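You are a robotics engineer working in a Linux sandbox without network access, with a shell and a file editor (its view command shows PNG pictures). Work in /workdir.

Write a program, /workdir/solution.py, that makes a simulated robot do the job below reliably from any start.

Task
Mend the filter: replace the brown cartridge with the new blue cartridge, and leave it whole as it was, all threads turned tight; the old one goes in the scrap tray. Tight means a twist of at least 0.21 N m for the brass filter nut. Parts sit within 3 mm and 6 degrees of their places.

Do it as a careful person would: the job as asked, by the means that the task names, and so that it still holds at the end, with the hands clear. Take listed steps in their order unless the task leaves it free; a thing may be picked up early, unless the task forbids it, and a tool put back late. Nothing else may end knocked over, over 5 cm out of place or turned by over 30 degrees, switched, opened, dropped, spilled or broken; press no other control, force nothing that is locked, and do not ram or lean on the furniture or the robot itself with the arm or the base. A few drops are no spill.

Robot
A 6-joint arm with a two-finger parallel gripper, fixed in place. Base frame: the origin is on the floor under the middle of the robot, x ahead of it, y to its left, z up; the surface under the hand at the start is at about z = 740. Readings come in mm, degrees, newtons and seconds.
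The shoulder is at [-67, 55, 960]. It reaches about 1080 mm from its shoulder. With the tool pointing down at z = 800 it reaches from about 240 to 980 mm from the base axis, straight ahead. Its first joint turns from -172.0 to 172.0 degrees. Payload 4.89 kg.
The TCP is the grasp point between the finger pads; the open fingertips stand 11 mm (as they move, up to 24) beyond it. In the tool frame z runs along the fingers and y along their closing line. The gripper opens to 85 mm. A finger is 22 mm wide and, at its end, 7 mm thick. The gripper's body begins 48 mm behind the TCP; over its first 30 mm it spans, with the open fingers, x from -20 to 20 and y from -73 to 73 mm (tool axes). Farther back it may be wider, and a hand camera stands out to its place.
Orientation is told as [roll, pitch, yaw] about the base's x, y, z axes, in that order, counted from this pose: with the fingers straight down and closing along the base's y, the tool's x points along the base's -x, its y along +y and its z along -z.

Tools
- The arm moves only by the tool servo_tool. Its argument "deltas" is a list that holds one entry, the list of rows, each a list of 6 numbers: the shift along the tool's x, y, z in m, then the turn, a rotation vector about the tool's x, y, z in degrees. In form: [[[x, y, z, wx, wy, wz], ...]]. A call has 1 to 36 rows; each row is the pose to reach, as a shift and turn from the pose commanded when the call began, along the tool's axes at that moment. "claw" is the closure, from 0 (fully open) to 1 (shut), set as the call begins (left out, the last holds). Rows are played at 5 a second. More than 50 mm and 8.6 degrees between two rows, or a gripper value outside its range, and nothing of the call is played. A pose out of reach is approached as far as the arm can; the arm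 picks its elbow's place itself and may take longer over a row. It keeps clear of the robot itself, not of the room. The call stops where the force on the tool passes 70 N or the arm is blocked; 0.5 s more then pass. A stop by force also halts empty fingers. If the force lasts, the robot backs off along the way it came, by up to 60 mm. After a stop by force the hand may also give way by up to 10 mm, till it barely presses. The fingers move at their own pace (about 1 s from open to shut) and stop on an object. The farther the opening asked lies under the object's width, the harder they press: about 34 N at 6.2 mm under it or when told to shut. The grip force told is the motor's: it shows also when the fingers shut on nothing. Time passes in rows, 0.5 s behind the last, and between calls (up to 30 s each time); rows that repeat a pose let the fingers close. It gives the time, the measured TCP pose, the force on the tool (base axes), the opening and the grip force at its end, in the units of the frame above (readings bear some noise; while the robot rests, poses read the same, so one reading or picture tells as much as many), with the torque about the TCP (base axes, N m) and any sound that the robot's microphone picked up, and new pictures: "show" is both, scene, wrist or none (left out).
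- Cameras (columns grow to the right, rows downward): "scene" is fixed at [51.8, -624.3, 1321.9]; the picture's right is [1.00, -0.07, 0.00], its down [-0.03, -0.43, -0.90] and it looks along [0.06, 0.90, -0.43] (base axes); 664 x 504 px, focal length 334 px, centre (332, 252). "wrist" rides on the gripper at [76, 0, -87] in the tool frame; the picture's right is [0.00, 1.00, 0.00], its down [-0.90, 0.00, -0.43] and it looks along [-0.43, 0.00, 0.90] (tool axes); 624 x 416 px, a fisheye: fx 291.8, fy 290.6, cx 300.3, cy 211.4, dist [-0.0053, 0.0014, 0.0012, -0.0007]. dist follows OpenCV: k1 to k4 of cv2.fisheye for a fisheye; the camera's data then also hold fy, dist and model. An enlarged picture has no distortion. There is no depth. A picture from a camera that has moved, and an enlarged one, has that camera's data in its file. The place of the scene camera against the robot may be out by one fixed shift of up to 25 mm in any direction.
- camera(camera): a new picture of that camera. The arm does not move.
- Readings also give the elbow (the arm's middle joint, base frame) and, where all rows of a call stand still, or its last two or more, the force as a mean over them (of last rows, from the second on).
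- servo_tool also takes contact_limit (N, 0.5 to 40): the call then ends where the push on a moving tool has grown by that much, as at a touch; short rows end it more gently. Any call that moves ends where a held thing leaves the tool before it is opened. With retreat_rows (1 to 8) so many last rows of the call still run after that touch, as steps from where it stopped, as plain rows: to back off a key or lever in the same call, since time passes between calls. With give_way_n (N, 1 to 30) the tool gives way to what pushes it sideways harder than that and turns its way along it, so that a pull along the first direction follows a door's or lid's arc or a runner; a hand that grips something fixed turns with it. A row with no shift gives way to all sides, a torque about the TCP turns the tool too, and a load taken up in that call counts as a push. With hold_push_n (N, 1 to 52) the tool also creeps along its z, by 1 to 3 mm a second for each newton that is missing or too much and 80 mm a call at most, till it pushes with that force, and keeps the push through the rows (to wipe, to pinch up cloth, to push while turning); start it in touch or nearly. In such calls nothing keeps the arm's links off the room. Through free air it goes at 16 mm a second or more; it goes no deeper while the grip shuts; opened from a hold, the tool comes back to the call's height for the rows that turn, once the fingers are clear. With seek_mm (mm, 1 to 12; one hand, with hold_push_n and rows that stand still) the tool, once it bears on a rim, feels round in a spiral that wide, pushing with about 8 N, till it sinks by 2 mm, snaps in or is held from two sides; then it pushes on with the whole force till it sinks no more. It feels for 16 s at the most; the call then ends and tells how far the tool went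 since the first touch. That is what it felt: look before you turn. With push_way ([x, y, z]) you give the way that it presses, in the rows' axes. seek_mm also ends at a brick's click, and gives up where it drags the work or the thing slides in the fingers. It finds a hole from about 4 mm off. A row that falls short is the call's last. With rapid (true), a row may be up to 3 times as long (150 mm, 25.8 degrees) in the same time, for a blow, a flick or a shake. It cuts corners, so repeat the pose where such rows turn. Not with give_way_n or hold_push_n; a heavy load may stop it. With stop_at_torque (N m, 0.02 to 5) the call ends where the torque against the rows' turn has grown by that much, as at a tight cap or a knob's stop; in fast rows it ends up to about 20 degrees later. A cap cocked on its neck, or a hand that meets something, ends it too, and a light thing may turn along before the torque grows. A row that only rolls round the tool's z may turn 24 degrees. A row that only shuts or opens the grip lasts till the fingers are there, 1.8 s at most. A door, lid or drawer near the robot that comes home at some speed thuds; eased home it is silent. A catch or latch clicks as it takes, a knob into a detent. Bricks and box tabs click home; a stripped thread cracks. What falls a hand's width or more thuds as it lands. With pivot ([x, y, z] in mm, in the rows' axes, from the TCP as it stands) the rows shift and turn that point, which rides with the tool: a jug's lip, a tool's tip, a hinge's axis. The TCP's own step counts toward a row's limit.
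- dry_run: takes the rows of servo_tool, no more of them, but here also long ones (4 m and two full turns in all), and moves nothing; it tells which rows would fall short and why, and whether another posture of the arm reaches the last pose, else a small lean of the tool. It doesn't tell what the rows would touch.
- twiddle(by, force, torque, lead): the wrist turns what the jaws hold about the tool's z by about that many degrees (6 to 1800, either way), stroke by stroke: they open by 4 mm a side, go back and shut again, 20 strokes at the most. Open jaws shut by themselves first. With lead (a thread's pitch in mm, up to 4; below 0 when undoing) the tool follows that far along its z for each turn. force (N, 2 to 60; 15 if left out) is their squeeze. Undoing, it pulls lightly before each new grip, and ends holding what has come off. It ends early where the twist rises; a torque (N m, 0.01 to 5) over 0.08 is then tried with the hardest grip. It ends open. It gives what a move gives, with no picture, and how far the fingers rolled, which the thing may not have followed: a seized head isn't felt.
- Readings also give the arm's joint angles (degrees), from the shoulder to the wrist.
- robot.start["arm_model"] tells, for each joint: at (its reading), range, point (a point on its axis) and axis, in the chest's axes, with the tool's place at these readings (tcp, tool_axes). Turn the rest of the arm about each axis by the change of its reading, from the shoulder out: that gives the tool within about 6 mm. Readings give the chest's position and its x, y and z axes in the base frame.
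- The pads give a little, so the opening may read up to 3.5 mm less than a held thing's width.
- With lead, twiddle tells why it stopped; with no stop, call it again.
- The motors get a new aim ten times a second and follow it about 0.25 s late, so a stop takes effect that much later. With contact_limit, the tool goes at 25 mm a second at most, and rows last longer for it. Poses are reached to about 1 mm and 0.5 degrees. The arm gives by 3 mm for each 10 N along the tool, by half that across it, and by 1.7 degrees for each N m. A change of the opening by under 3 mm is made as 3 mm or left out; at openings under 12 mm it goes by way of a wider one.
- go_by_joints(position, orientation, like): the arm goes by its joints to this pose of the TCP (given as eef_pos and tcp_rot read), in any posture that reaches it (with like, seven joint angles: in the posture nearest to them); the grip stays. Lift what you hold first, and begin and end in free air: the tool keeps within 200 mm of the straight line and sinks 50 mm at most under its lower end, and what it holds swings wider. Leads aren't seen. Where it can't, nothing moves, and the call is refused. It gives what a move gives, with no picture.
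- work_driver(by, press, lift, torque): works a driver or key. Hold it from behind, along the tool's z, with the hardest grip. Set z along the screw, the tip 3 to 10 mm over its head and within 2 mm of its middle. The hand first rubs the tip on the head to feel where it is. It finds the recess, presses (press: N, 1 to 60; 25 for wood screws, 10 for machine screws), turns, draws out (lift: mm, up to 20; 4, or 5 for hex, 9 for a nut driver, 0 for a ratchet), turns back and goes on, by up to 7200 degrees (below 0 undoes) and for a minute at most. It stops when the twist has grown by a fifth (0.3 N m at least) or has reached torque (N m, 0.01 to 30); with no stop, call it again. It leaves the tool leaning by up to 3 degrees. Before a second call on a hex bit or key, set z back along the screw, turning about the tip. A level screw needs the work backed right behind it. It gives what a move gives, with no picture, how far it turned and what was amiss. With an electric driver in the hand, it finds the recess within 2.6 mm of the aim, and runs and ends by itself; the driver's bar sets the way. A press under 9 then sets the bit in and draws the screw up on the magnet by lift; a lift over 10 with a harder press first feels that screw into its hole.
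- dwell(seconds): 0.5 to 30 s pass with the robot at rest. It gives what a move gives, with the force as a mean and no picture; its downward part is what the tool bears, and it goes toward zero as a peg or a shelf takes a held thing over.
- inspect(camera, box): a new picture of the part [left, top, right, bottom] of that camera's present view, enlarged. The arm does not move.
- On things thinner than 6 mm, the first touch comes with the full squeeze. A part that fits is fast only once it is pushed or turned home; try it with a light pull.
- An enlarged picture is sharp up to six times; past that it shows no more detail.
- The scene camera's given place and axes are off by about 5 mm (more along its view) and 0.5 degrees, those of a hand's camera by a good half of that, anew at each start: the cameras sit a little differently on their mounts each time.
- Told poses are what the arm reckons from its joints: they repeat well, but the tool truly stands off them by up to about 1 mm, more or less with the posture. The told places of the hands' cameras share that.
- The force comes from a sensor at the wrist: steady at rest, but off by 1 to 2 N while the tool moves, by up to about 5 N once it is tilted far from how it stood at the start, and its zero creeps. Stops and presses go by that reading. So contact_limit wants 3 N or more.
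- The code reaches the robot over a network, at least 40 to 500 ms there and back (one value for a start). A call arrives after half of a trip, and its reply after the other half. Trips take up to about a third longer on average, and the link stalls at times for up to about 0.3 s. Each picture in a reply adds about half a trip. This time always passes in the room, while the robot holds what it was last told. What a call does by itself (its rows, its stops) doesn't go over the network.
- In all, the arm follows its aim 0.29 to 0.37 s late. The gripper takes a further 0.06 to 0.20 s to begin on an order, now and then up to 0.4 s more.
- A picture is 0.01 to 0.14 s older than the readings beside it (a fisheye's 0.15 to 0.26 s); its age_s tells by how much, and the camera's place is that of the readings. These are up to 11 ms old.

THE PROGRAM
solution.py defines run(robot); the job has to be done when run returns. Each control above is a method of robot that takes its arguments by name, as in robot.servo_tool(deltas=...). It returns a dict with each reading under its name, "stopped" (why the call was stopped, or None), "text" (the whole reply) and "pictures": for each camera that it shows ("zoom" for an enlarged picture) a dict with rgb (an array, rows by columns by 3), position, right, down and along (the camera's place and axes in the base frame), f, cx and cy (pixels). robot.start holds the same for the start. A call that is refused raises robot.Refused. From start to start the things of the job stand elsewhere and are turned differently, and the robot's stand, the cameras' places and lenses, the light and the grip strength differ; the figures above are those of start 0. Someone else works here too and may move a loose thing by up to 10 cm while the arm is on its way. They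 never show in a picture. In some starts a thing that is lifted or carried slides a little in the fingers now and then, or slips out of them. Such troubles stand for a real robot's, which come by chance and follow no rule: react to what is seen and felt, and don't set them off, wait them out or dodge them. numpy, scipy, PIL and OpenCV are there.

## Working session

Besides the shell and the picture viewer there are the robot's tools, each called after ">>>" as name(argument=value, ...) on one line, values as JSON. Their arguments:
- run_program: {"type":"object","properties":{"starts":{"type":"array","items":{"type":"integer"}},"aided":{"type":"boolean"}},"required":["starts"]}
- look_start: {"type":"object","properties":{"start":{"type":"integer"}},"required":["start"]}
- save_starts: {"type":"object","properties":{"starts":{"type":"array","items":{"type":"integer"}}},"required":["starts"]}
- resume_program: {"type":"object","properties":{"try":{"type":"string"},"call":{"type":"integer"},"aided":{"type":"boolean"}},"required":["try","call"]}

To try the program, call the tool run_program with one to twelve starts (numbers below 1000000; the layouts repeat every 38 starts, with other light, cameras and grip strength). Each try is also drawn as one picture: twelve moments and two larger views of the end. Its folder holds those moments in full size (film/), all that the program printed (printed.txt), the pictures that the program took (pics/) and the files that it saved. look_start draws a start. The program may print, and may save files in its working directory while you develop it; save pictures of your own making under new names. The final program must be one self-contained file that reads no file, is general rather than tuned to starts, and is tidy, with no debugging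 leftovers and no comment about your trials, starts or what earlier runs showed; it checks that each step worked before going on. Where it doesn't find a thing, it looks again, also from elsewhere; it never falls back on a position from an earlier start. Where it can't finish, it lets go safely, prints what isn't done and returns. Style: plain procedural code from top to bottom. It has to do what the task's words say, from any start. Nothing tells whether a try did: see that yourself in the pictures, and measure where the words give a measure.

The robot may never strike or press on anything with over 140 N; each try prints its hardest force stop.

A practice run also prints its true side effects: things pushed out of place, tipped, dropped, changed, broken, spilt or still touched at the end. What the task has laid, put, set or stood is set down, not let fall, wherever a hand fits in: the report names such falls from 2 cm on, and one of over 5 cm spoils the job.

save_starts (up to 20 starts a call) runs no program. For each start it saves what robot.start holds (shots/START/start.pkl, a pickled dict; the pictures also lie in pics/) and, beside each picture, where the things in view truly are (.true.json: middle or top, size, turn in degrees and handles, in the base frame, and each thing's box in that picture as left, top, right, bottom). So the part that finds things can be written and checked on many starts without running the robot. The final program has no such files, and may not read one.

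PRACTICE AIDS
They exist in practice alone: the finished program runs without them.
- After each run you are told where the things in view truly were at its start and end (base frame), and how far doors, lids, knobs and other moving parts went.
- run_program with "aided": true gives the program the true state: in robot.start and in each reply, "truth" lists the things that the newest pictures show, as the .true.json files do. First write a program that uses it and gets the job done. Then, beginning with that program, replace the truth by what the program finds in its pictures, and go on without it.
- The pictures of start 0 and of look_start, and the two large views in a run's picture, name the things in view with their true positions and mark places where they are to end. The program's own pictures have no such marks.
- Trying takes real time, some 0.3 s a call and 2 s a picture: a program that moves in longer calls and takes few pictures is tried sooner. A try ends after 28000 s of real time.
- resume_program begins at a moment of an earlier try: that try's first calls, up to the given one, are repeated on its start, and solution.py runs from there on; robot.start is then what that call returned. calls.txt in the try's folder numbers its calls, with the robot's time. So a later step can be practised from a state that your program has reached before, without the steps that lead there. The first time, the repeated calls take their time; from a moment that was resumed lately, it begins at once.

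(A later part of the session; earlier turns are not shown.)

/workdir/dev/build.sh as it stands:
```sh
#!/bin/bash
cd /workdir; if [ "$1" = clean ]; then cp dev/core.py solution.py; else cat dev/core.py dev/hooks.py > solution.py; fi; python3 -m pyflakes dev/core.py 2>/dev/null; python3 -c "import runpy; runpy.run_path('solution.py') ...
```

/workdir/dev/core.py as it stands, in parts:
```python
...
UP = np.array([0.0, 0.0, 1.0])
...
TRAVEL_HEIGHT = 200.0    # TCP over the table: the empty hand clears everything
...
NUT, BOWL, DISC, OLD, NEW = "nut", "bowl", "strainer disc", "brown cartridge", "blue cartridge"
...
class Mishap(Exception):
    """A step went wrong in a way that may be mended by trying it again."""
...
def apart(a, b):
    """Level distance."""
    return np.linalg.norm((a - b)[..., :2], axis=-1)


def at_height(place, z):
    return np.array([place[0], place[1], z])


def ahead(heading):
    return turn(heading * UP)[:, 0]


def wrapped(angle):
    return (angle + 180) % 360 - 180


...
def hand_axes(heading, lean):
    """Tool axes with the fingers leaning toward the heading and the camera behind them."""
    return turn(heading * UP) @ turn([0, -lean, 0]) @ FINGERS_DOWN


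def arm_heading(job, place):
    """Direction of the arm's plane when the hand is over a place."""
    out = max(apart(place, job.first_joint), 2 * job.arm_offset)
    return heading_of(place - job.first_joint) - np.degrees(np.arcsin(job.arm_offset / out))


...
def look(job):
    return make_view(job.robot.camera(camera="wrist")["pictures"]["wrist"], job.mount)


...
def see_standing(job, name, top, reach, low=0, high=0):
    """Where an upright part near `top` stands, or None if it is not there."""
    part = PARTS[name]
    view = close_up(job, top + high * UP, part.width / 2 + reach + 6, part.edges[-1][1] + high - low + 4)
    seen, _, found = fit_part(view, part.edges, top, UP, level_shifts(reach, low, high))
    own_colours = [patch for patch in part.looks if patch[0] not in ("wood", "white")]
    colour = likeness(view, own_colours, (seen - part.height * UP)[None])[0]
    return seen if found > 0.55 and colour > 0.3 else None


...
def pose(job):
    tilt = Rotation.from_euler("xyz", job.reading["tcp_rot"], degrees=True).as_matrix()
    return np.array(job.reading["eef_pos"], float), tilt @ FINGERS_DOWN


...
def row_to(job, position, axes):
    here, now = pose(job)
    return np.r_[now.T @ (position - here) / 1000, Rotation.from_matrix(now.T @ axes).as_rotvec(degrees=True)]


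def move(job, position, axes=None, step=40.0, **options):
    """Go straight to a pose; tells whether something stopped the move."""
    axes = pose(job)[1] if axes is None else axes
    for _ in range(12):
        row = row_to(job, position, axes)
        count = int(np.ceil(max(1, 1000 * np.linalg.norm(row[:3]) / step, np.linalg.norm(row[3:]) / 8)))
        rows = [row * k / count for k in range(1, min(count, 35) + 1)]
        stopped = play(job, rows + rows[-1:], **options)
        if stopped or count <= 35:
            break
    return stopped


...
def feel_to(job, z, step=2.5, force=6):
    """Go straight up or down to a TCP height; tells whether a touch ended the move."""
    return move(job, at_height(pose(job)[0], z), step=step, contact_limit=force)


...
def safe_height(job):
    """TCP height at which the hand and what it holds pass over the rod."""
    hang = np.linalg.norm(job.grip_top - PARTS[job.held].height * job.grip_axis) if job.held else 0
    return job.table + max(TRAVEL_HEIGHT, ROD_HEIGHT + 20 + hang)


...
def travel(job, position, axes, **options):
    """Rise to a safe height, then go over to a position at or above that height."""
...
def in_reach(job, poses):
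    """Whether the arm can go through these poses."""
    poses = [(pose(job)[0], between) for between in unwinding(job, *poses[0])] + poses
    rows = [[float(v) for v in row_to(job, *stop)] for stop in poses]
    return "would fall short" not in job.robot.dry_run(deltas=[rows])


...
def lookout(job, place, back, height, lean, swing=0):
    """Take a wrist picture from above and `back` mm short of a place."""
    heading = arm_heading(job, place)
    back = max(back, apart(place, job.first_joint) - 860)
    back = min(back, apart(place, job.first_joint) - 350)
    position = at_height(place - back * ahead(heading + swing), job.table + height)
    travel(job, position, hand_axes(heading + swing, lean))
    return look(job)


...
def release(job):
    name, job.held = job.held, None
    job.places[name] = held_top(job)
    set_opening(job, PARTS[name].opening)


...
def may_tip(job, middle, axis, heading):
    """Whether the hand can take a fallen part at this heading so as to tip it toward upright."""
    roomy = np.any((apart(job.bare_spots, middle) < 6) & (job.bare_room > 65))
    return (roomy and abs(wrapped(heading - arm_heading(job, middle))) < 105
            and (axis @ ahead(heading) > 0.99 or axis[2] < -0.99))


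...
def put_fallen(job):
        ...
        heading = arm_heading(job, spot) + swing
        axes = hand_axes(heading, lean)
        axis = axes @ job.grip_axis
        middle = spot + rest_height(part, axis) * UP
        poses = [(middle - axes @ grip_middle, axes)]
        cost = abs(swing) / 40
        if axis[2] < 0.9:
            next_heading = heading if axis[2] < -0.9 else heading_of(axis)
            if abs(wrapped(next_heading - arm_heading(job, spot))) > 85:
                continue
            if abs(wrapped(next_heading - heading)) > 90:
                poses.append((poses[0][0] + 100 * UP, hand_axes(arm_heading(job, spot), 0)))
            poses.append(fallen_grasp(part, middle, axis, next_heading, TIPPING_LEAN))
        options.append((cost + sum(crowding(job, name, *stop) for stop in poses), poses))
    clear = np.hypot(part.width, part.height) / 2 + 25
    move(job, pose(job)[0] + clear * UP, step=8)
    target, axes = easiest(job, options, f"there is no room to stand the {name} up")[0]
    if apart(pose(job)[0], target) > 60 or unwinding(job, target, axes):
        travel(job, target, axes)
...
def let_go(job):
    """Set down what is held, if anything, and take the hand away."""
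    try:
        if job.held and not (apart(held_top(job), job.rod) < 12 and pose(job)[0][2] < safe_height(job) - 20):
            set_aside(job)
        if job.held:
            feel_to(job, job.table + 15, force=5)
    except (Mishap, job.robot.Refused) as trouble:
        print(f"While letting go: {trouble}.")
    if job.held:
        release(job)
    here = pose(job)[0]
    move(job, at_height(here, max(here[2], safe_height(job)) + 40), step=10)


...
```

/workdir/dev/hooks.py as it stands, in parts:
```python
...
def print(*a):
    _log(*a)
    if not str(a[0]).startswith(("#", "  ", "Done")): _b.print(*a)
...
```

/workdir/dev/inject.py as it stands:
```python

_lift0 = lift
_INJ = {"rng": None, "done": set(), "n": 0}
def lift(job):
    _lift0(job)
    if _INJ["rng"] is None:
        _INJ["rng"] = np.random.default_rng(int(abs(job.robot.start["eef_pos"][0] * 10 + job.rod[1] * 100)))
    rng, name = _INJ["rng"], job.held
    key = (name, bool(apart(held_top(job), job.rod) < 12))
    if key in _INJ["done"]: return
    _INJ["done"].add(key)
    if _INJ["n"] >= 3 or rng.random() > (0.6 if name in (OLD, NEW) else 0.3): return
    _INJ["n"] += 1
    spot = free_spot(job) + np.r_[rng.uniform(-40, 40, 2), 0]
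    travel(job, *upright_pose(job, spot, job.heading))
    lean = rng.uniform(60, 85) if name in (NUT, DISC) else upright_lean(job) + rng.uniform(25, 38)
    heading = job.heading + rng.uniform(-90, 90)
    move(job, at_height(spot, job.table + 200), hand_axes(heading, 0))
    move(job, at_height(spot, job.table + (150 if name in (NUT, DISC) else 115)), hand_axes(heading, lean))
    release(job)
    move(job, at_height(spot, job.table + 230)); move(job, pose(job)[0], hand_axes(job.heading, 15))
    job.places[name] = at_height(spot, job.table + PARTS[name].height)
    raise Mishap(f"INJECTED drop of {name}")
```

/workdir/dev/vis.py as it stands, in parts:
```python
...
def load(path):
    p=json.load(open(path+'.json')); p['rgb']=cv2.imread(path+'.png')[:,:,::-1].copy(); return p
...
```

```bash
cd /workdir && grep -h "short" runs/01[1-4]_*/log.txt | grep -v " dry " | sed -e 's/^#[0-9]* [0-9.]* //' | cut -c1-330 | head -70
```

```text
travel<lookout<run p[271.9, 378.6, 1083.3] r[-0.3, -14.8, 42.7] F[0.1, -0.2, -0.4] Tz0.01 g85.1/0.1 out of reach, approached as far as the arm can: row 9 (row 9: the arm would meet the robot's body; short by 26.0 mm and 0.0 degrees)
travel<lookout<run p[272.0, 378.8, 1083.3] r[-0.3, -14.8, 42.7] F[0.1, -0.2, -0.5] Tz0.01 g85.1/0.0 out of reach, approached as far as the arm can: row 1 (row 1: the arm would meet the robot's body; short by 24.0 mm and 0.0 degrees)
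travel<hover_over<check_guess p[69.4, 975.7, 983.4] r[-0.3, -25.3, 126.4] F[1.1, 0.5, -0.9] Tz0.02 g65.7/0.0 out of reach, approached as far as the arm can: row 6 (row 6: joint 3 at its end (1 is at the shoulder); short by 19.0 mm and 0.0 degrees)
travel<lookout<search p[41.2, 936.8, 938.5] r[3.2, -9.9, 105.6] F[0.8, 0.2, -0.1] Tz0.0 g65.7/0.0 out of reach, approached as far as the arm can: row 6 (row 6: joint 3 at its end (1 is at the shoulder); short by 1.0 mm and 4.0 degrees)
travel<put_fallen<locate p[338.2, 597.3, 881.3] r[0.1, 59.9, 68.1] F[-1.3, 0.7, 1.3] Tz0.2 g31.6/38.4 out of reach, approached as far as the arm can: row 5 (row 5: joint 3 at its end (1 is at the shoulder); short by 20.0 mm and 0.0 degrees)
lift<bring<run p[550.0, 483.7, 897.9] r[0.1, -67.1, -26.6] F[0.4, -1.2, 1.3] Tz0.13 g43.6/41.0 out of reach, approached as far as the arm can: row 9 (row 9: the arm would meet the robot's body; short by 3.0 mm and 4.0 degrees)
lift<bring<run p[833.2, 462.1, 827.5] r[78.9, -46.8, -132.8] F[40.1, -4.6, -7.3] Tz-1.33 g52.8/0.1 out of reach, approached as far as the arm can: row 1 (row 1: the arm would meet the robot's body; short by 13.0 mm and 0.0 degrees) the forearm leant on something, up to 252 N heard: thud hardest press of base, trunk or arm so far
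lift<bring<run p[819.6, 506.6, 867.1] r[83.2, -22.2, -132.4] F[13.8, -0.9, -10.0] Tz-0.38 g48.8/0.1 out of reach, approached as far as the arm can: row 1 (row 1: joint 3, 5 at its end (1 is at the shoulder); short by 1.0 mm and 4.0 degrees) the forearm leant on something, up to 232 N hardest press of base, trunk or arm so far: 2
set_opening<back_off<bring p[808.9, 506.4, 886.5] r[84.6, -9.7, -132.6] F[12.3, -1.66, -6.58] Tz-1.82 g65.3/0.1 out of reach, approached as far as the arm can: row 1 (row 1: joint 3, 5 at its end (1 is at the shoulder); short by 0.0 mm and 3.0 degrees) the forearm leant on something, up to 209 N hardest press of base, trunk or a
back_off<bring<run p[806.1, 510.8, 889.8] r[84.8, -4.2, -132.4] F[-0.2, -1.7, 1.7] Tz0.21 g66.4/0.0 out of reach, approached as far as the arm can: row 1 (row 1: joint 3, 5 at its end (1 is at the shoulder); short by 9.0 mm and 0.0 degrees) the forearm leant on something, up to 89 N hardest press of base, trunk or arm so far: 29
travel<lookout<search p[806.0, 510.9, 889.8] r[84.8, -4.2, -132.4] F[-0.1, -1.8, 1.7] Tz0.21 g66.4/0.0 out of reach, approached as far as the arm can: row 1 (row 1: joint 3, 5 at its end (1 is at the shoulder); short by 17.0 mm and 0.0 degrees) hardest press of base, trunk or arm so far: 291 N stops so far: 4, the hardest at 340
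travel<lookout<search p[805.9, 510.9, 889.8] r[84.8, -4.2, -132.4] F[-0.2, -1.7, 2.0] Tz0.21 g66.4/0.0 out of reach, approached as far as the arm can: row 1 (row 1: the arm would meet the robot's body; short by 15.0 mm and 8.0 degrees) hardest press of base, trunk or arm so far: 291 N stops so far: 4, the hardest at 340 N
travel<lookout<search p[805.9, 510.9, 889.8] r[84.8, -4.2, -132.4] F[-0.2, -1.7, 1.9] Tz0.21 g66.4/0.1 out of reach, approached as far as the arm can: row 1 (row 1: joint 3, 5 at its end (1 is at the shoulder); short by 17.0 mm and 0.0 degrees) the forearm leant on something, up to 4 N hardest press of base, trunk or arm so far:
travel<lookout<search p[805.9, 510.9, 889.8] r[84.8, -4.2, -132.4] F[-0.3, -1.7, 1.8] Tz0.22 g66.4/0.2 out of reach, approached as far as the arm can: row 1 (row 1: the arm would meet the robot's body; short by 18.0 mm and 8.0 degrees) the forearm leant on something, up to 4 N hardest press of base, trunk or arm so far: 291 N st
travel<lookout<search p[805.9, 511.0, 889.8] r[84.8, -4.2, -132.4] F[-0.1, -1.6, 1.9] Tz0.18 g66.4/0.0 out of reach, approached as far as the arm can: row 1 (row 1: joint 3, 5 at its end (1 is at the shoulder); short by 17.0 mm and 0.0 degrees) the forearm leant on something, up to 4 N hardest press of base, trunk or arm so far:
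travel<lookout<search p[805.9, 511.0, 889.8] r[84.8, -4.2, -132.4] F[-0.1, -1.8, 1.7] Tz0.22 g66.4/0.0 out of reach, approached as far as the arm can: row 1 (row 1: the arm would meet the robot's body; short by 0.0 mm and 8.0 degrees) the forearm leant on something, up to 4 N hardest press of base, trunk or arm so far: 291 N sto
travel<lookout<search p[805.9, 511.0, 889.8] r[84.8, -4.2, -132.4] F[-0.1, -1.9, 1.7] Tz0.22 g66.4/0.0 out of reach, approached as far as the arm can: row 1 (row 1: joint 3, 5 at its end (1 is at the shoulder); short by 17.0 mm and 8.0 degrees) the forearm leant on something, up to 4 N hardest press of base, trunk or arm so far:
travel<lookout<search p[805.9, 511.0, 889.8] r[84.8, -4.2, -132.4] F[-0.1, -1.6, 2.0] Tz0.18 g66.4/0.1 out of reach, approached as far as the arm can: row 1 (row 1: joint 3, 5 at its end (1 is at the shoulder); short by 17.0 mm and 0.0 degrees) the forearm leant on something, up to 4 N hardest press of base, trunk or arm so far:
back_off<bring<run p[806.2, 511.6, 888.8] r[84.7, -4.3, -132.5] F[-0.1, -2.0, 1.6] Tz0.22 g66.4/0.2 out of reach, approached as far as the arm can: row 1 (row 1: joint 3, 5 at its end (1 is at the shoulder); short by 9.0 mm and 0.0 degrees) hardest press of base, trunk or arm so far: 291 N stops so far: 5, the hardest at 340 N
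travel<lookout<search p[806.2, 511.6, 888.8] r[84.7, -4.3, -132.5] F[0.0, -2.3, 1.7] Tz0.24 g66.4/0.0 out of reach, approached as far as the arm can: row 1 (row 1: joint 3, 5 at its end (1 is at the shoulder); short by 17.0 mm and 0.0 degrees) hardest press of base, trunk or arm so far: 291 N stops so far: 5, the hardest at 340 
travel<lookout<search p[806.2, 511.6, 888.8] r[84.7, -4.3, -132.5] F[-0.4, -2.3, 1.4] Tz0.28 g66.4/0.0 out of reach, approached as far as the arm can: row 1 (row 1: the arm would meet the robot's body; short by 15.0 mm and 8.0 degrees) hardest press of base, trunk or arm so far: 291 N stops so far: 5, the hardest at 340 N
travel<lookout<search p[806.2, 511.6, 888.8] r[84.7, -4.3, -132.5] F[-0.3, -2.2, 1.4] Tz0.26 g66.4/0.1 out of reach, approached as far as the arm can: row 1 (row 1: joint 3, 5 at its end (1 is at the shoulder); short by 17.0 mm and 0.0 degrees) hardest press of base, trunk or arm so far: 291 N stops so far: 5, the hardest at 340
travel<lookout<search p[806.2, 511.6, 888.8] r[84.7, -4.3, -132.5] F[-0.1, -2.2, 1.5] Tz0.25 g66.4/0.0 out of reach, approached as far as the arm can: row 1 (row 1: the arm would meet the robot's body; short by 18.0 mm and 8.0 degrees) hardest press of base, trunk or arm so far: 291 N stops so far: 5, the hardest at 340 N
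travel<lookout<search p[806.2, 511.7, 888.8] r[84.7, -4.3, -132.5] F[-0.1, -2.2, 1.6] Tz0.24 g66.4/0.0 out of reach, approached as far as the arm can: row 1 (row 1: joint 3, 5 at its end (1 is at the shoulder); short by 17.0 mm and 0.0 degrees) hardest press of base, trunk or arm so far: 291 N stops so far: 5, the hardest at 340
travel<lookout<search p[806.2, 511.6, 888.8] r[84.7, -4.3, -132.5] F[-0.1, -2.1, 1.3] Tz0.24 g66.4/0.1 out of reach, approached as far as the arm can: row 1 (row 1: the arm would meet the robot's body; short by 0.0 mm and 8.0 degrees) hardest press of base, trunk or arm so far: 291 N stops so far: 5, the hardest at 340 N
travel<lookout<search p[806.2, 511.7, 888.8] r[84.7, -4.3, -132.5] F[-0.2, -2.1, 1.4] Tz0.25 g66.4/0.0 out of reach, approached as far as the arm can: row 1 (row 1: joint 3, 5 at its end (1 is at the shoulder); short by 17.0 mm and 8.0 degrees) hardest press of base, trunk or arm so far: 291 N stops so far: 5, the hardest at 340
travel<lookout<search p[806.2, 511.6, 888.8] r[84.7, -4.3, -132.5] F[-0.1, -2.1, 1.4] Tz0.23 g66.4/0.2 out of reach, approached as far as the arm can: row 1 (row 1: joint 3, 5 at its end (1 is at the shoulder); short by 17.0 mm and 0.0 degrees) hardest press of base, trunk or arm so far: 291 N stops so far: 5, the hardest at 340
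back_off<bring<run p[806.7, 512.3, 887.4] r[84.7, -4.4, -132.5] F[0.3, -2.2, 1.0] Tz0.2 g66.4/0.0 out of reach, approached as far as the arm can: row 1 (row 1: joint 3, 5 at its end (1 is at the shoulder); short by 9.0 mm and 0.0 degrees) hardest press of base, trunk or arm so far: 291 N stops so far: 6, the hardest at 340 N
travel<lookout<search p[806.7, 512.3, 887.4] r[84.7, -4.4, -132.5] F[0.3, -2.3, 0.9] Tz0.2 g66.4/0.0 out of reach, approached as far as the arm can: row 1 (row 1: joint 3, 5 at its end (1 is at the shoulder); short by 18.0 mm and 0.0 degrees) hardest press of base, trunk or arm so far: 291 N stops so far: 6, the hardest at 340 N
travel<lookout<search p[806.7, 512.3, 887.4] r[84.7, -4.4, -132.5] F[0.6, -2.1, 0.8] Tz0.15 g66.4/0.0 out of reach, approached as far as the arm can: row 1 (row 1: the arm would meet the robot's body; short by 15.0 mm and 8.0 degrees) hardest press of base, trunk or arm so far: 291 N stops so far: 6, the hardest at 340 N
travel<lookout<search p[806.7, 512.3, 887.4] r[84.7, -4.4, -132.5] F[0.5, -2.3, 1.1] Tz0.19 g66.4/0.1 out of reach, approached as far as the arm can: row 1 (row 1: joint 3, 5 at its end (1 is at the shoulder); short by 18.0 mm and 0.0 degrees) hardest press of base, trunk or arm so far: 291 N stops so far: 6, the hardest at 340 
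travel<lookout<search p[806.7, 512.3, 887.4] r[84.7, -4.4, -132.5] F[0.6, -2.1, 0.6] Tz0.16 g66.4/0.1 out of reach, approached as far as the arm can: row 1 (row 1: the arm would meet the robot's body; short by 19.0 mm and 8.0 degrees) hardest press of base, trunk or arm so far: 291 N stops so far: 6, the hardest at 340 N
travel<lookout<search p[806.7, 512.3, 887.4] r[84.7, -4.4, -132.5] F[0.5, -2.4, 1.1] Tz0.19 g66.4/0.0 out of reach, approached as far as the arm can: row 1 (row 1: joint 3, 5 at its end (1 is at the shoulder); short by 18.0 mm and 0.0 degrees) hardest press of base, trunk or arm so far: 291 N stops so far: 6, the hardest at 340 
travel<lookout<search p[806.7, 512.3, 887.4] r[84.7, -4.4, -132.5] F[0.8, -2.3, 0.8] Tz0.16 g66.4/0.0 out of reach, approached as far as the arm can: row 1 (row 1: the arm would meet the robot's body; short by 0.0 mm and 8.0 degrees) hardest press of base, trunk or arm so far: 291 N stops so far: 6, the hardest at 340 N
travel<lookout<search p[806.7, 512.3, 887.4] r[84.7, -4.4, -132.5] F[0.8, -2.3, 0.9] Tz0.15 g66.4/0.1 out of reach, approached as far as the arm can: row 1 (row 1: joint 3, 5 at its end (1 is at the shoulder); short by 17.0 mm and 8.0 degrees) hardest press of base, trunk or arm so far: 291 N stops so far: 6, the hardest at 340 
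travel<lookout<search p[806.7, 512.3, 887.4] r[84.7, -4.4, -132.5] F[0.7, -2.3, 0.9] Tz0.17 g66.4/0.1 out of reach, approached as far as the arm can: row 1 (row 1: joint 3, 5 at its end (1 is at the shoulder); short by 18.0 mm and 0.0 degrees) hardest press of base, trunk or arm so far: 291 N stops so far: 6, the hardest at 340 
back_off<bring<run p[807.2, 512.9, 886.4] r[84.6, -4.4, -132.5] F[0.2, -1.8, 1.2] Tz0.18 g66.4/0.0 out of reach, approached as far as the arm can: row 1 (row 1: joint 3, 5 at its end (1 is at the shoulder); short by 9.0 mm and 0.0 degrees) hardest press of base, trunk or arm so far: 291 N stops so far: 7, the hardest at 340 N
travel<lookout<search p[807.2, 512.9, 886.4] r[84.6, -4.4, -132.5] F[0.0, -2.1, 1.2] Tz0.21 g66.4/0.0 out of reach, approached as far as the arm can: row 1 (row 1: joint 3, 5 at its end (1 is at the shoulder); short by 18.0 mm and 0.0 degrees) hardest press of base, trunk or arm so far: 291 N stops so far: 7, the hardest at 340 
travel<lookout<search p[807.2, 512.9, 886.4] r[84.6, -4.4, -132.5] F[0.1, -2.3, 1.1] Tz0.23 g66.4/0.1 out of reach, approached as far as the arm can: row 1 (row 1: the arm would meet the robot's body; short by 15.0 mm and 8.0 degrees) hardest press of base, trunk or arm so far: 291 N stops so far: 7, the hardest at 340 N
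travel<lookout<search p[807.2, 512.9, 886.4] r[84.6, -4.4, -132.5] F[0.4, -2.2, 0.9] Tz0.19 g66.4/0.1 out of reach, approached as far as the arm can: row 1 (row 1: joint 3, 5 at its end (1 is at the shoulder); short by 18.0 mm and 0.0 degrees) hardest press of base, trunk or arm so far: 291 N stops so far: 7, the hardest at 340 
travel<lookout<search p[807.2, 512.9, 886.4] r[84.6, -4.4, -132.5] F[0.3, -2.1, 1.2] Tz0.2 g66.4/0.0 out of reach, approached as far as the arm can: row 1 (row 1: the arm would meet the robot's body; short by 19.0 mm and 8.0 degrees) hardest press of base, trunk or arm so far: 291 N stops so far: 7, the hardest at 340 N
travel<lookout<search p[807.2, 512.9, 886.4] r[84.6, -4.4, -132.5] F[0.3, -2.1, 1.3] Tz0.19 g66.4/0.2 out of reach, approached as far as the arm can: row 1 (row 1: joint 3, 5 at its end (1 is at the shoulder); short by 18.0 mm and 0.0 degrees) hardest press of base, trunk or arm so far: 291 N stops so far: 7, the hardest at 340 
travel<lookout<search p[807.2, 512.9, 886.4] r[84.6, -4.4, -132.5] F[0.1, -2.4, 1.3] Tz0.24 g66.4/0.1 out of reach, approached as far as the arm can: row 1 (row 1: the arm would meet the robot's body; short by 0.0 mm and 8.0 degrees) hardest press of base, trunk or arm so far: 291 N stops so far: 7, the hardest at 340 N
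travel<lookout<search p[807.2, 512.9, 886.4] r[84.6, -4.4, -132.5] F[0.4, -1.9, 1.2] Tz0.17 g66.4/0.1 out of reach, approached as far as the arm can: row 1 (row 1: joint 3, 5 at its end (1 is at the shoulder); short by 17.0 mm and 8.0 degrees) hardest press of base, trunk or arm so far: 291 N stops so far: 7, the hardest at 340 
travel<lookout<search p[807.2, 512.9, 886.4] r[84.6, -4.4, -132.5] F[0.0, -2.0, 1.2] Tz0.22 g66.4/0.0 out of reach, approached as far as the arm can: row 1 (row 1: joint 3, 5 at its end (1 is at the shoulder); short by 18.0 mm and 0.0 degrees) hardest press of base, trunk or arm so far: 291 N stops so far: 7, the hardest at 340 
back_off<bring<run p[807.2, 513.5, 885.1] r[84.5, -4.4, -132.6] F[-0.1, -2.2, 1.3] Tz0.25 g66.4/0.0 out of reach, approached as far as the arm can: row 1 (row 1: joint 3, 5 at its end (1 is at the shoulder); short by 9.0 mm and 0.0 degrees) hardest press of base, trunk or arm so far: 291 N stops so far: 8, the hardest at 340 N
travel<lookout<search p[807.2, 513.5, 885.1] r[84.5, -4.4, -132.6] F[0.0, -2.3, 1.4] Tz0.24 g66.4/0.1 out of reach, approached as far as the arm can: row 1 (row 1: joint 3, 5 at its end (1 is at the shoulder); short by 18.0 mm and 0.0 degrees) hardest press of base, trunk or arm so far: 291 N stops so far: 8, the hardest at 340 
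travel<lookout<search p[807.2, 513.5, 885.1] r[84.5, -4.4, -132.6] F[0.2, -2.5, 1.2] Tz0.25 g66.4/0.1 out of reach, approached as far as the arm can: row 1 (row 1: the arm would meet the robot's body; short by 15.0 mm and 8.0 degrees) hardest press of base, trunk or arm so far: 291 N stops so far: 8, the hardest at 340 N
travel<lookout<search p[807.2, 513.5, 885.1] r[84.5, -4.4, -132.6] F[-0.1, -2.3, 1.2] Tz0.26 g66.4/0.0 out of reach, approached as far as the arm can: row 1 (row 1: joint 3, 5 at its end (1 is at the shoulder); short by 18.0 mm and 0.0 degrees) hardest press of base, trunk or arm so far: 291 N stops so far: 8, the hardest at 340
travel<lookout<search p[807.2, 513.5, 885.1] r[84.5, -4.4, -132.6] F[0.2, -2.2, 1.6] Tz0.21 g66.4/0.0 out of reach, approached as far as the arm can: row 1 (row 1: the arm would meet the robot's body; short by 19.0 mm and 8.0 degrees) hardest press of base, trunk or arm so far: 291 N stops so far: 8, the hardest at 340 N
travel<lookout<search p[807.2, 513.5, 885.1] r[84.5, -4.4, -132.6] F[0.0, -2.3, 1.4] Tz0.24 g66.4/0.0 out of reach, approached as far as the arm can: row 1 (row 1: joint 3, 5 at its end (1 is at the shoulder); short by 18.0 mm and 0.0 degrees) hardest press of base, trunk or arm so far: 291 N stops so far: 8, the hardest at 340 
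travel<lookout<search p[807.2, 513.5, 885.1] r[84.5, -4.4, -132.6] F[0.0, -2.2, 1.3] Tz0.24 g66.4/0.2 out of reach, approached as far as the arm can: row 1 (row 1: the arm would meet the robot's body; short by 0.0 mm and 8.0 degrees) hardest press of base, trunk or arm so far: 291 N stops so far: 8, the hardest at 340 N
travel<lookout<search p[807.2, 513.5, 885.1] r[84.5, -4.4, -132.6] F[-0.2, -2.2, 1.2] Tz0.25 g66.4/0.0 out of reach, approached as far as the arm can: row 1 (row 1: joint 3, 5 at its end (1 is at the shoulder); short by 17.0 mm and 8.0 degrees) hardest press of base, trunk or arm so far: 291 N stops so far: 8, the hardest at 340
travel<lookout<search p[807.2, 513.5, 885.1] r[84.5, -4.4, -132.6] F[-0.1, -2.3, 1.4] Tz0.25 g66.4/0.2 out of reach, approached as far as the arm can: row 1 (row 1: joint 3, 5 at its end (1 is at the shoulder); short by 18.0 mm and 0.0 degrees) hardest press of base, trunk or arm so far: 291 N stops so far: 8, the hardest at 340
back_off<bring<run p[807.4, 514.0, 883.8] r[84.4, -4.5, -132.6] F[-0.3, -2.7, 1.3] Tz0.31 g66.4/0.0 out of reach, approached as far as the arm can: row 1 (row 1: joint 3, 5 at its end (1 is at the shoulder); short by 9.0 mm and 0.0 degrees) hardest press of base, trunk or arm so far: 291 N stops so far: 9, the hardest at 340 N
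travel<lookout<search p[807.4, 514.0, 883.8] r[84.4, -4.5, -132.6] F[-0.2, -2.5, 1.2] Tz0.3 g66.4/0.0 out of reach, approached as far as the arm can: row 1 (row 1: joint 3, 5 at its end (1 is at the shoulder); short by 19.0 mm and 0.0 degrees) hardest press of base, trunk or arm so far: 291 N stops so far: 9, the hardest at 340 
travel<lookout<search p[807.4, 514.0, 883.8] r[84.4, -4.5, -132.6] F[-0.2, -2.5, 1.1] Tz0.29 g66.4/0.1 out of reach, approached as far as the arm can: row 1 (row 1: the arm would meet the robot's body; short by 15.0 mm and 8.0 degrees) hardest press of base, trunk or arm so far: 291 N stops so far: 9, the hardest at 340 N
travel<lookout<search p[807.4, 514.0, 883.8] r[84.4, -4.5, -132.6] F[-0.3, -2.6, 1.0] Tz0.32 g66.4/0.1 out of reach, approached as far as the arm can: row 1 (row 1: joint 3, 5 at its end (1 is at the shoulder); short by 19.0 mm and 0.0 degrees) hardest press of base, trunk or arm so far: 291 N stops so far: 9, the hardest at 340
travel<lookout<search p[807.4, 514.0, 883.8] r[84.4, -4.5, -132.6] F[-0.4, -2.4, 1.3] Tz0.29 g66.4/0.0 out of reach, approached as far as the arm can: row 1 (row 1: the arm would meet the robot's body; short by 19.0 mm and 8.0 degrees) hardest press of base, trunk or arm so far: 291 N stops so far: 9, the hardest at 340 N
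travel<lookout<search p[807.4, 514.0, 883.7] r[84.4, -4.5, -132.6] F[-0.3, -2.8, 1.1] Tz0.33 g66.4/0.1 out of reach, approached as far as the arm can: row 1 (row 1: joint 3, 5 at its end (1 is at the shoulder); short by 19.0 mm and 0.0 degrees) hardest press of base, trunk or arm so far: 291 N stops so far: 9, the hardest at 340
travel<lookout<search p[807.4, 514.0, 883.7] r[84.4, -4.5, -132.6] F[-0.4, -2.7, 1.1] Tz0.33 g66.4/0.0 out of reach, approached as far as the arm can: row 1 (row 1: the arm would meet the robot's body; short by 0.0 mm and 8.0 degrees) hardest press of base, trunk or arm so far: 291 N stops so far: 9, the hardest at 340 N
travel<lookout<search p[807.4, 514.0, 883.7] r[84.4, -4.5, -132.6] F[-0.3, -2.6, 1.1] Tz0.31 g66.4/0.1 out of reach, approached as far as the arm can: row 1 (row 1: joint 3, 5 at its end (1 is at the shoulder); short by 17.0 mm and 8.0 degrees) hardest press of base, trunk or arm so far: 291 N stops so far: 9, the hardest at 340
travel<lookout<search p[807.4, 514.0, 883.7] r[84.4, -4.5, -132.6] F[-0.4, -2.6, 1.1] Tz0.31 g66.4/0.0 out of reach, approached as far as the arm can: row 1 (row 1: joint 3, 5 at its end (1 is at the shoulder); short by 19.0 mm and 0.0 degrees) hardest press of base, trunk or arm so far: 291 N stops so far: 9, the hardest at 340
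back_off<bring<run p[807.8, 514.8, 882.4] r[84.4, -4.5, -132.7] F[-0.3, -2.7, 1.4] Tz0.31 g66.4/0.0 out of reach, approached as far as the arm can: row 1 (row 1: joint 3, 5 at its end (1 is at the shoulder); short by 10.0 mm and 0.0 degrees) hardest press of base, trunk or arm so far: 291 N stops so far: 10, the hardest at 340 N
travel<lookout<search p[807.8, 514.8, 882.4] r[84.4, -4.5, -132.7] F[-0.5, -2.8, 1.2] Tz0.34 g66.4/0.1 out of reach, approached as far as the arm can: row 1 (row 1: joint 3, 5 at its end (1 is at the shoulder); short by 19.0 mm and 0.0 degrees) hardest press of base, trunk or arm so far: 291 N stops so far: 10, the hardest at 34
travel<lookout<search p[807.8, 514.8, 882.4] r[84.4, -4.5, -132.7] F[-0.2, -2.5, 1.4] Tz0.29 g66.4/0.0 out of reach, approached as far as the arm can: row 1 (row 1: the arm would meet the robot's body; short by 15.0 mm and 8.0 degrees) hardest press of base, trunk or arm so far: 291 N stops so far: 10, the hardest at 340 N
travel<lookout<search p[807.8, 514.8, 882.4] r[84.4, -4.5, -132.7] F[-0.6, -2.5, 1.3] Tz0.33 g66.4/0.1 out of reach, approached as far as the arm can: row 1 (row 1: joint 3, 5 at its end (1 is at the shoulder); short by 19.0 mm and 0.0 degrees) hardest press of base, trunk or arm so far: 291 N stops so far: 10, the hardest at 34
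travel<lookout<search p[807.8, 514.8, 882.4] r[84.4, -4.5, -132.7] F[-0.3, -2.7, 1.6] Tz0.32 g66.4/0.0 out of reach, approached as far as the arm can: row 1 (row 1: the arm would meet the robot's body; short by 19.0 mm and 8.0 degrees) hardest press of base, trunk or arm so far: 291 N stops so far: 10, the hardest at 340 N
travel<lookout<search p[807.8, 514.8, 882.4] r[84.4, -4.5, -132.7] F[-0.3, -2.5, 1.5] Tz0.31 g66.4/0.0 out of reach, approached as far as the arm can: row 1 (row 1: joint 3, 5 at its end (1 is at the shoulder); short by 19.0 mm and 0.0 degrees) hardest press of base, trunk or arm so far: 291 N stops so far: 10, the hardest at 34
travel<lookout<search p[807.8, 514.8, 882.4] r[84.4, -4.5, -132.7] F[-0.2, -2.7, 1.4] Tz0.31 g66.4/0.1 out of reach, approached as far as the arm can: row 1 (row 1: the arm would meet the robot's body; short by 0.0 mm and 8.0 degrees) hardest press of base, trunk or arm so far: 291 N stops so far: 10, the hardest at 340 N
```

```bash
cd /workdir && grep -h " dry " runs/01[1-4]_*/log.txt | sed -e 's/^#[0-9]* //' -e 's/[0-9.]* mm/N mm/' -e 's/[0-9.]* degr.*//' | cut -c1-130 | sort | uniq -c | sort -rn | head -20; python3 - <<'E'
import pickle,glob
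s=pickle.load(open(sorted(glob.glob('/workdir/shots/*/start.pkl'))[0],'rb'))
for k,v in s['arm_model'].items(): print(k,v)
print(s['joint angles'], s['eef_pos'])
print(s['text'][-900:])
E
```

```text
     81 dry would fall short: row 1, 2 (row 1: joint 3 at its end (1 is at the shoulder); short by N mm and 
      7 dry would fall short: row 2 (row 2: the arm would meet the robot's body; short by N mm and 
      5 dry would fall short: row 2 (row 2: joint 3 at its end (1 is at the shoulder); short by N mm and 
      2 dry would fall short: row 3 (row 3: the arm would meet the robot's body; short by N mm and 
      2 dry would fall short: row 1, 2 (row 1: the arm would meet the robot's body; short by N mm and 
at [66.63, 7.55, 0.0, 83.98, 91.56, 89.99, 66.65]
range [[-170.0, 170.0], [-95.0, 112.0], [0.0, 0.0], [2.0, 164.0], [-66.0, 273.0], [-170.0, 170.0], [-175.0, 175.0]]
point [[60.0, 0.0, 0.0], [-66.7, 54.7, 0.0], [-66.7, 54.7, 0.0], [75.7, 54.0, 421.3], [231.1, 413.7, 410.9], [114.5, 464.1, 410.9], [154.2, 556.0, 310.9]]
axis [[0.0, 0.0, 1.0], [-0.918, 0.3966, 0.0], [0.0, 0.0, 0.0], [-0.918, 0.3966, 0.0], [0.918, -0.3966, 0.0], [-0.3966, -0.918, -0.0005], [0.0001, 0.0005, -1.0]]
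slides [False, False, False, False, False, False, False]
tcp [154.2, 556.0, 168.9]
tool_axes [[-1.0, 0.0003, -0.0001], [0.0003, 1.0, 0.0005], [0.0001, 0.0005, -1.0]]
[66.6, 7.5, 0.0, 84.0, 91.6, 90.0, 66.7] [154.1, 555.9, 1128.9]
time: 0.0
eef_pos: [154.1, 555.9, 1128.9]
tcp_rot: [0.0, 0.0, 0.0]
wrist_force: [0.0, 0.0, 0.0]
wrist_torque: [0.0, 0.0, 0.0]
finger_gap: 85.2
grasp_force: 0.1
joint angles: [66.6, 7.5, 0.0, 84.0, 91.6, 90.0, 66.7]
elbow: [76.0, 54.0, 1381.0]
chest position: [-0.0, -0.1, 960.0]
chest axes: [[1.0, 0.0, 0.0], [0.0, 1.0, 0.0], [0.0, 0.0, 1.0]]
```

```bash
cd /workdir && cp dev/core.py dev/core_v2.py && python3 - <<'E'
p='dev/core.py'; s=open(p).read()
def rep(a,b,n=1):
    global s
    assert s.count(a)==n,(a,s.count(a))
    s=s.replace(a,b)
rep('not in ("wood", "white")]','not in ("wood", "bare", "white")]')
rep('''def move(job, position, axes=None, step=40.0, **options):
    """Go straight to a pose; tells whether something stopped the move."""
    axes = pose(job)[1] if axes is None else axes
    for _ in range(12):
        row = row_to(job, position, axes)
        count = int(np.ceil(max(1, 1000 * np.linalg.norm(row[:3]) / step, np.linalg.norm(row[3:]) / 8)))
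        rows = [row * k / count for k in range(1, min(count, 35) + 1)]
''','''def shortfall(job, rows):
    """Why the arm would fall short on these rows; empty if it would not."""
    reply = job.robot.dry_run(deltas=[[[float(v) for v in row] for row in rows]])
    return reply["text"] if "would fall short" in reply else ""


def move(job, position, axes=None, step=40.0, **options):
    """Go straight to a pose; tells whether something stopped the move."""
    axes = pose(job)[1] if axes is None else axes
    for _ in range(12):
        row = row_to(job, position, axes)
        length, angle = 1000 * np.linalg.norm(row[:3]), np.linalg.norm(row[3:])
        count = int(np.ceil(max(1, length / step, angle / 8)))
        rows = [row * k / count for k in range(1, min(count, 35) + 1)]
        # A stretched elbow only leaves the hand short; at any other limit the arm may swing round.
        why = shortfall(job, rows) if length > 50 or angle > 8 else ""
        if why and ("robot's body" in why or "joint 3 at its end" not in why):
            raise Mishap("the arm would be in its own way")
''')
rep('''    rows = [[float(v) for v in row_to(job, *stop)] for stop in poses]
    return "would fall short" not in job.robot.dry_run(deltas=[rows])
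''','''    return not shortfall(job, [row_to(job, *stop) for stop in poses])
''')
rep('''    """Take a wrist picture from above and `back` mm short of a place."""
    heading = arm_heading(job, place)
    back = max(back, apart(place, job.first_joint) - 860)
    back = min(back, apart(place, job.first_joint) - 350)
    position = at_height(place - back * ahead(heading + swing), job.table + height)
    travel(job, position, hand_axes(heading + swing, lean))
    return look(job)
''','''    """Take a wrist picture from above and `back` mm short of a place, or as near to that as can be."""
    heading, out = arm_heading(job, place) + swing, apart(place, job.first_joint)
    wanted = at_height(place - np.clip(back, out - 860, out - 350) * ahead(heading), job.table + height)
    outward, axes = ahead(arm_heading(job, wanted)), hand_axes(heading, lean)
    for shift in (0, 50, -50, 100, -100, 200, -200):
        position = wanted + shift * outward - min(abs(shift) / 2, height - TRAVEL_HEIGHT) * UP
        if in_reach(job, [(position, axes)]):
            travel(job, position, axes)
            break
    return look(job)
''')
rep('arm_heading(job, middle))) < 105','arm_heading(job, middle))) < 70')
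rep('''            if abs(wrapped(next_heading - arm_heading(job, spot))) > 85:
                continue
''','''            next_swing = abs(wrapped(next_heading - arm_heading(job, spot)))
            if next_swing > 65:
                continue
            cost += next_swing / 20
''')
rep('''            feel_to(job, job.table + 15, force=5)
    except (Mishap, job.robot.Refused) as trouble:
        print(f"While letting go: {trouble}.")
    if job.held:
        release(job)
    here = pose(job)[0]
    move(job, at_height(here, max(here[2], safe_height(job)) + 40), step=10)
''','''            feel_to(job, job.table + 15, force=5)
            release(job)
        here = pose(job)[0]
        move(job, at_height(here, max(here[2], safe_height(job)) + 40), step=10)
    except (Mishap, job.robot.Refused) as trouble:
        print(f"While letting go: {trouble}.")
''')
open(p,'w').write(s)

p='dev/inject.py'; s=open(p).read()
rep('''    heading = job.heading + rng.uniform(-90, 90)
''','''    heading = job.heading + rng.uniform(-45, 45)
    if not in_reach(job, [(at_height(spot, job.table + 200), hand_axes(heading, 0)), (at_height(spot, job.table + (150 if name in (NUT, DISC) else 115)), hand_axes(heading, lean))]): heading = job.heading
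''')
open(p,'w').write(s)
E
cat dev/core.py dev/hooks.py dev/inject.py > solution.py; python3 -c "import runpy; runpy.run_path('solution.py')"
```

```text
(no output)
```

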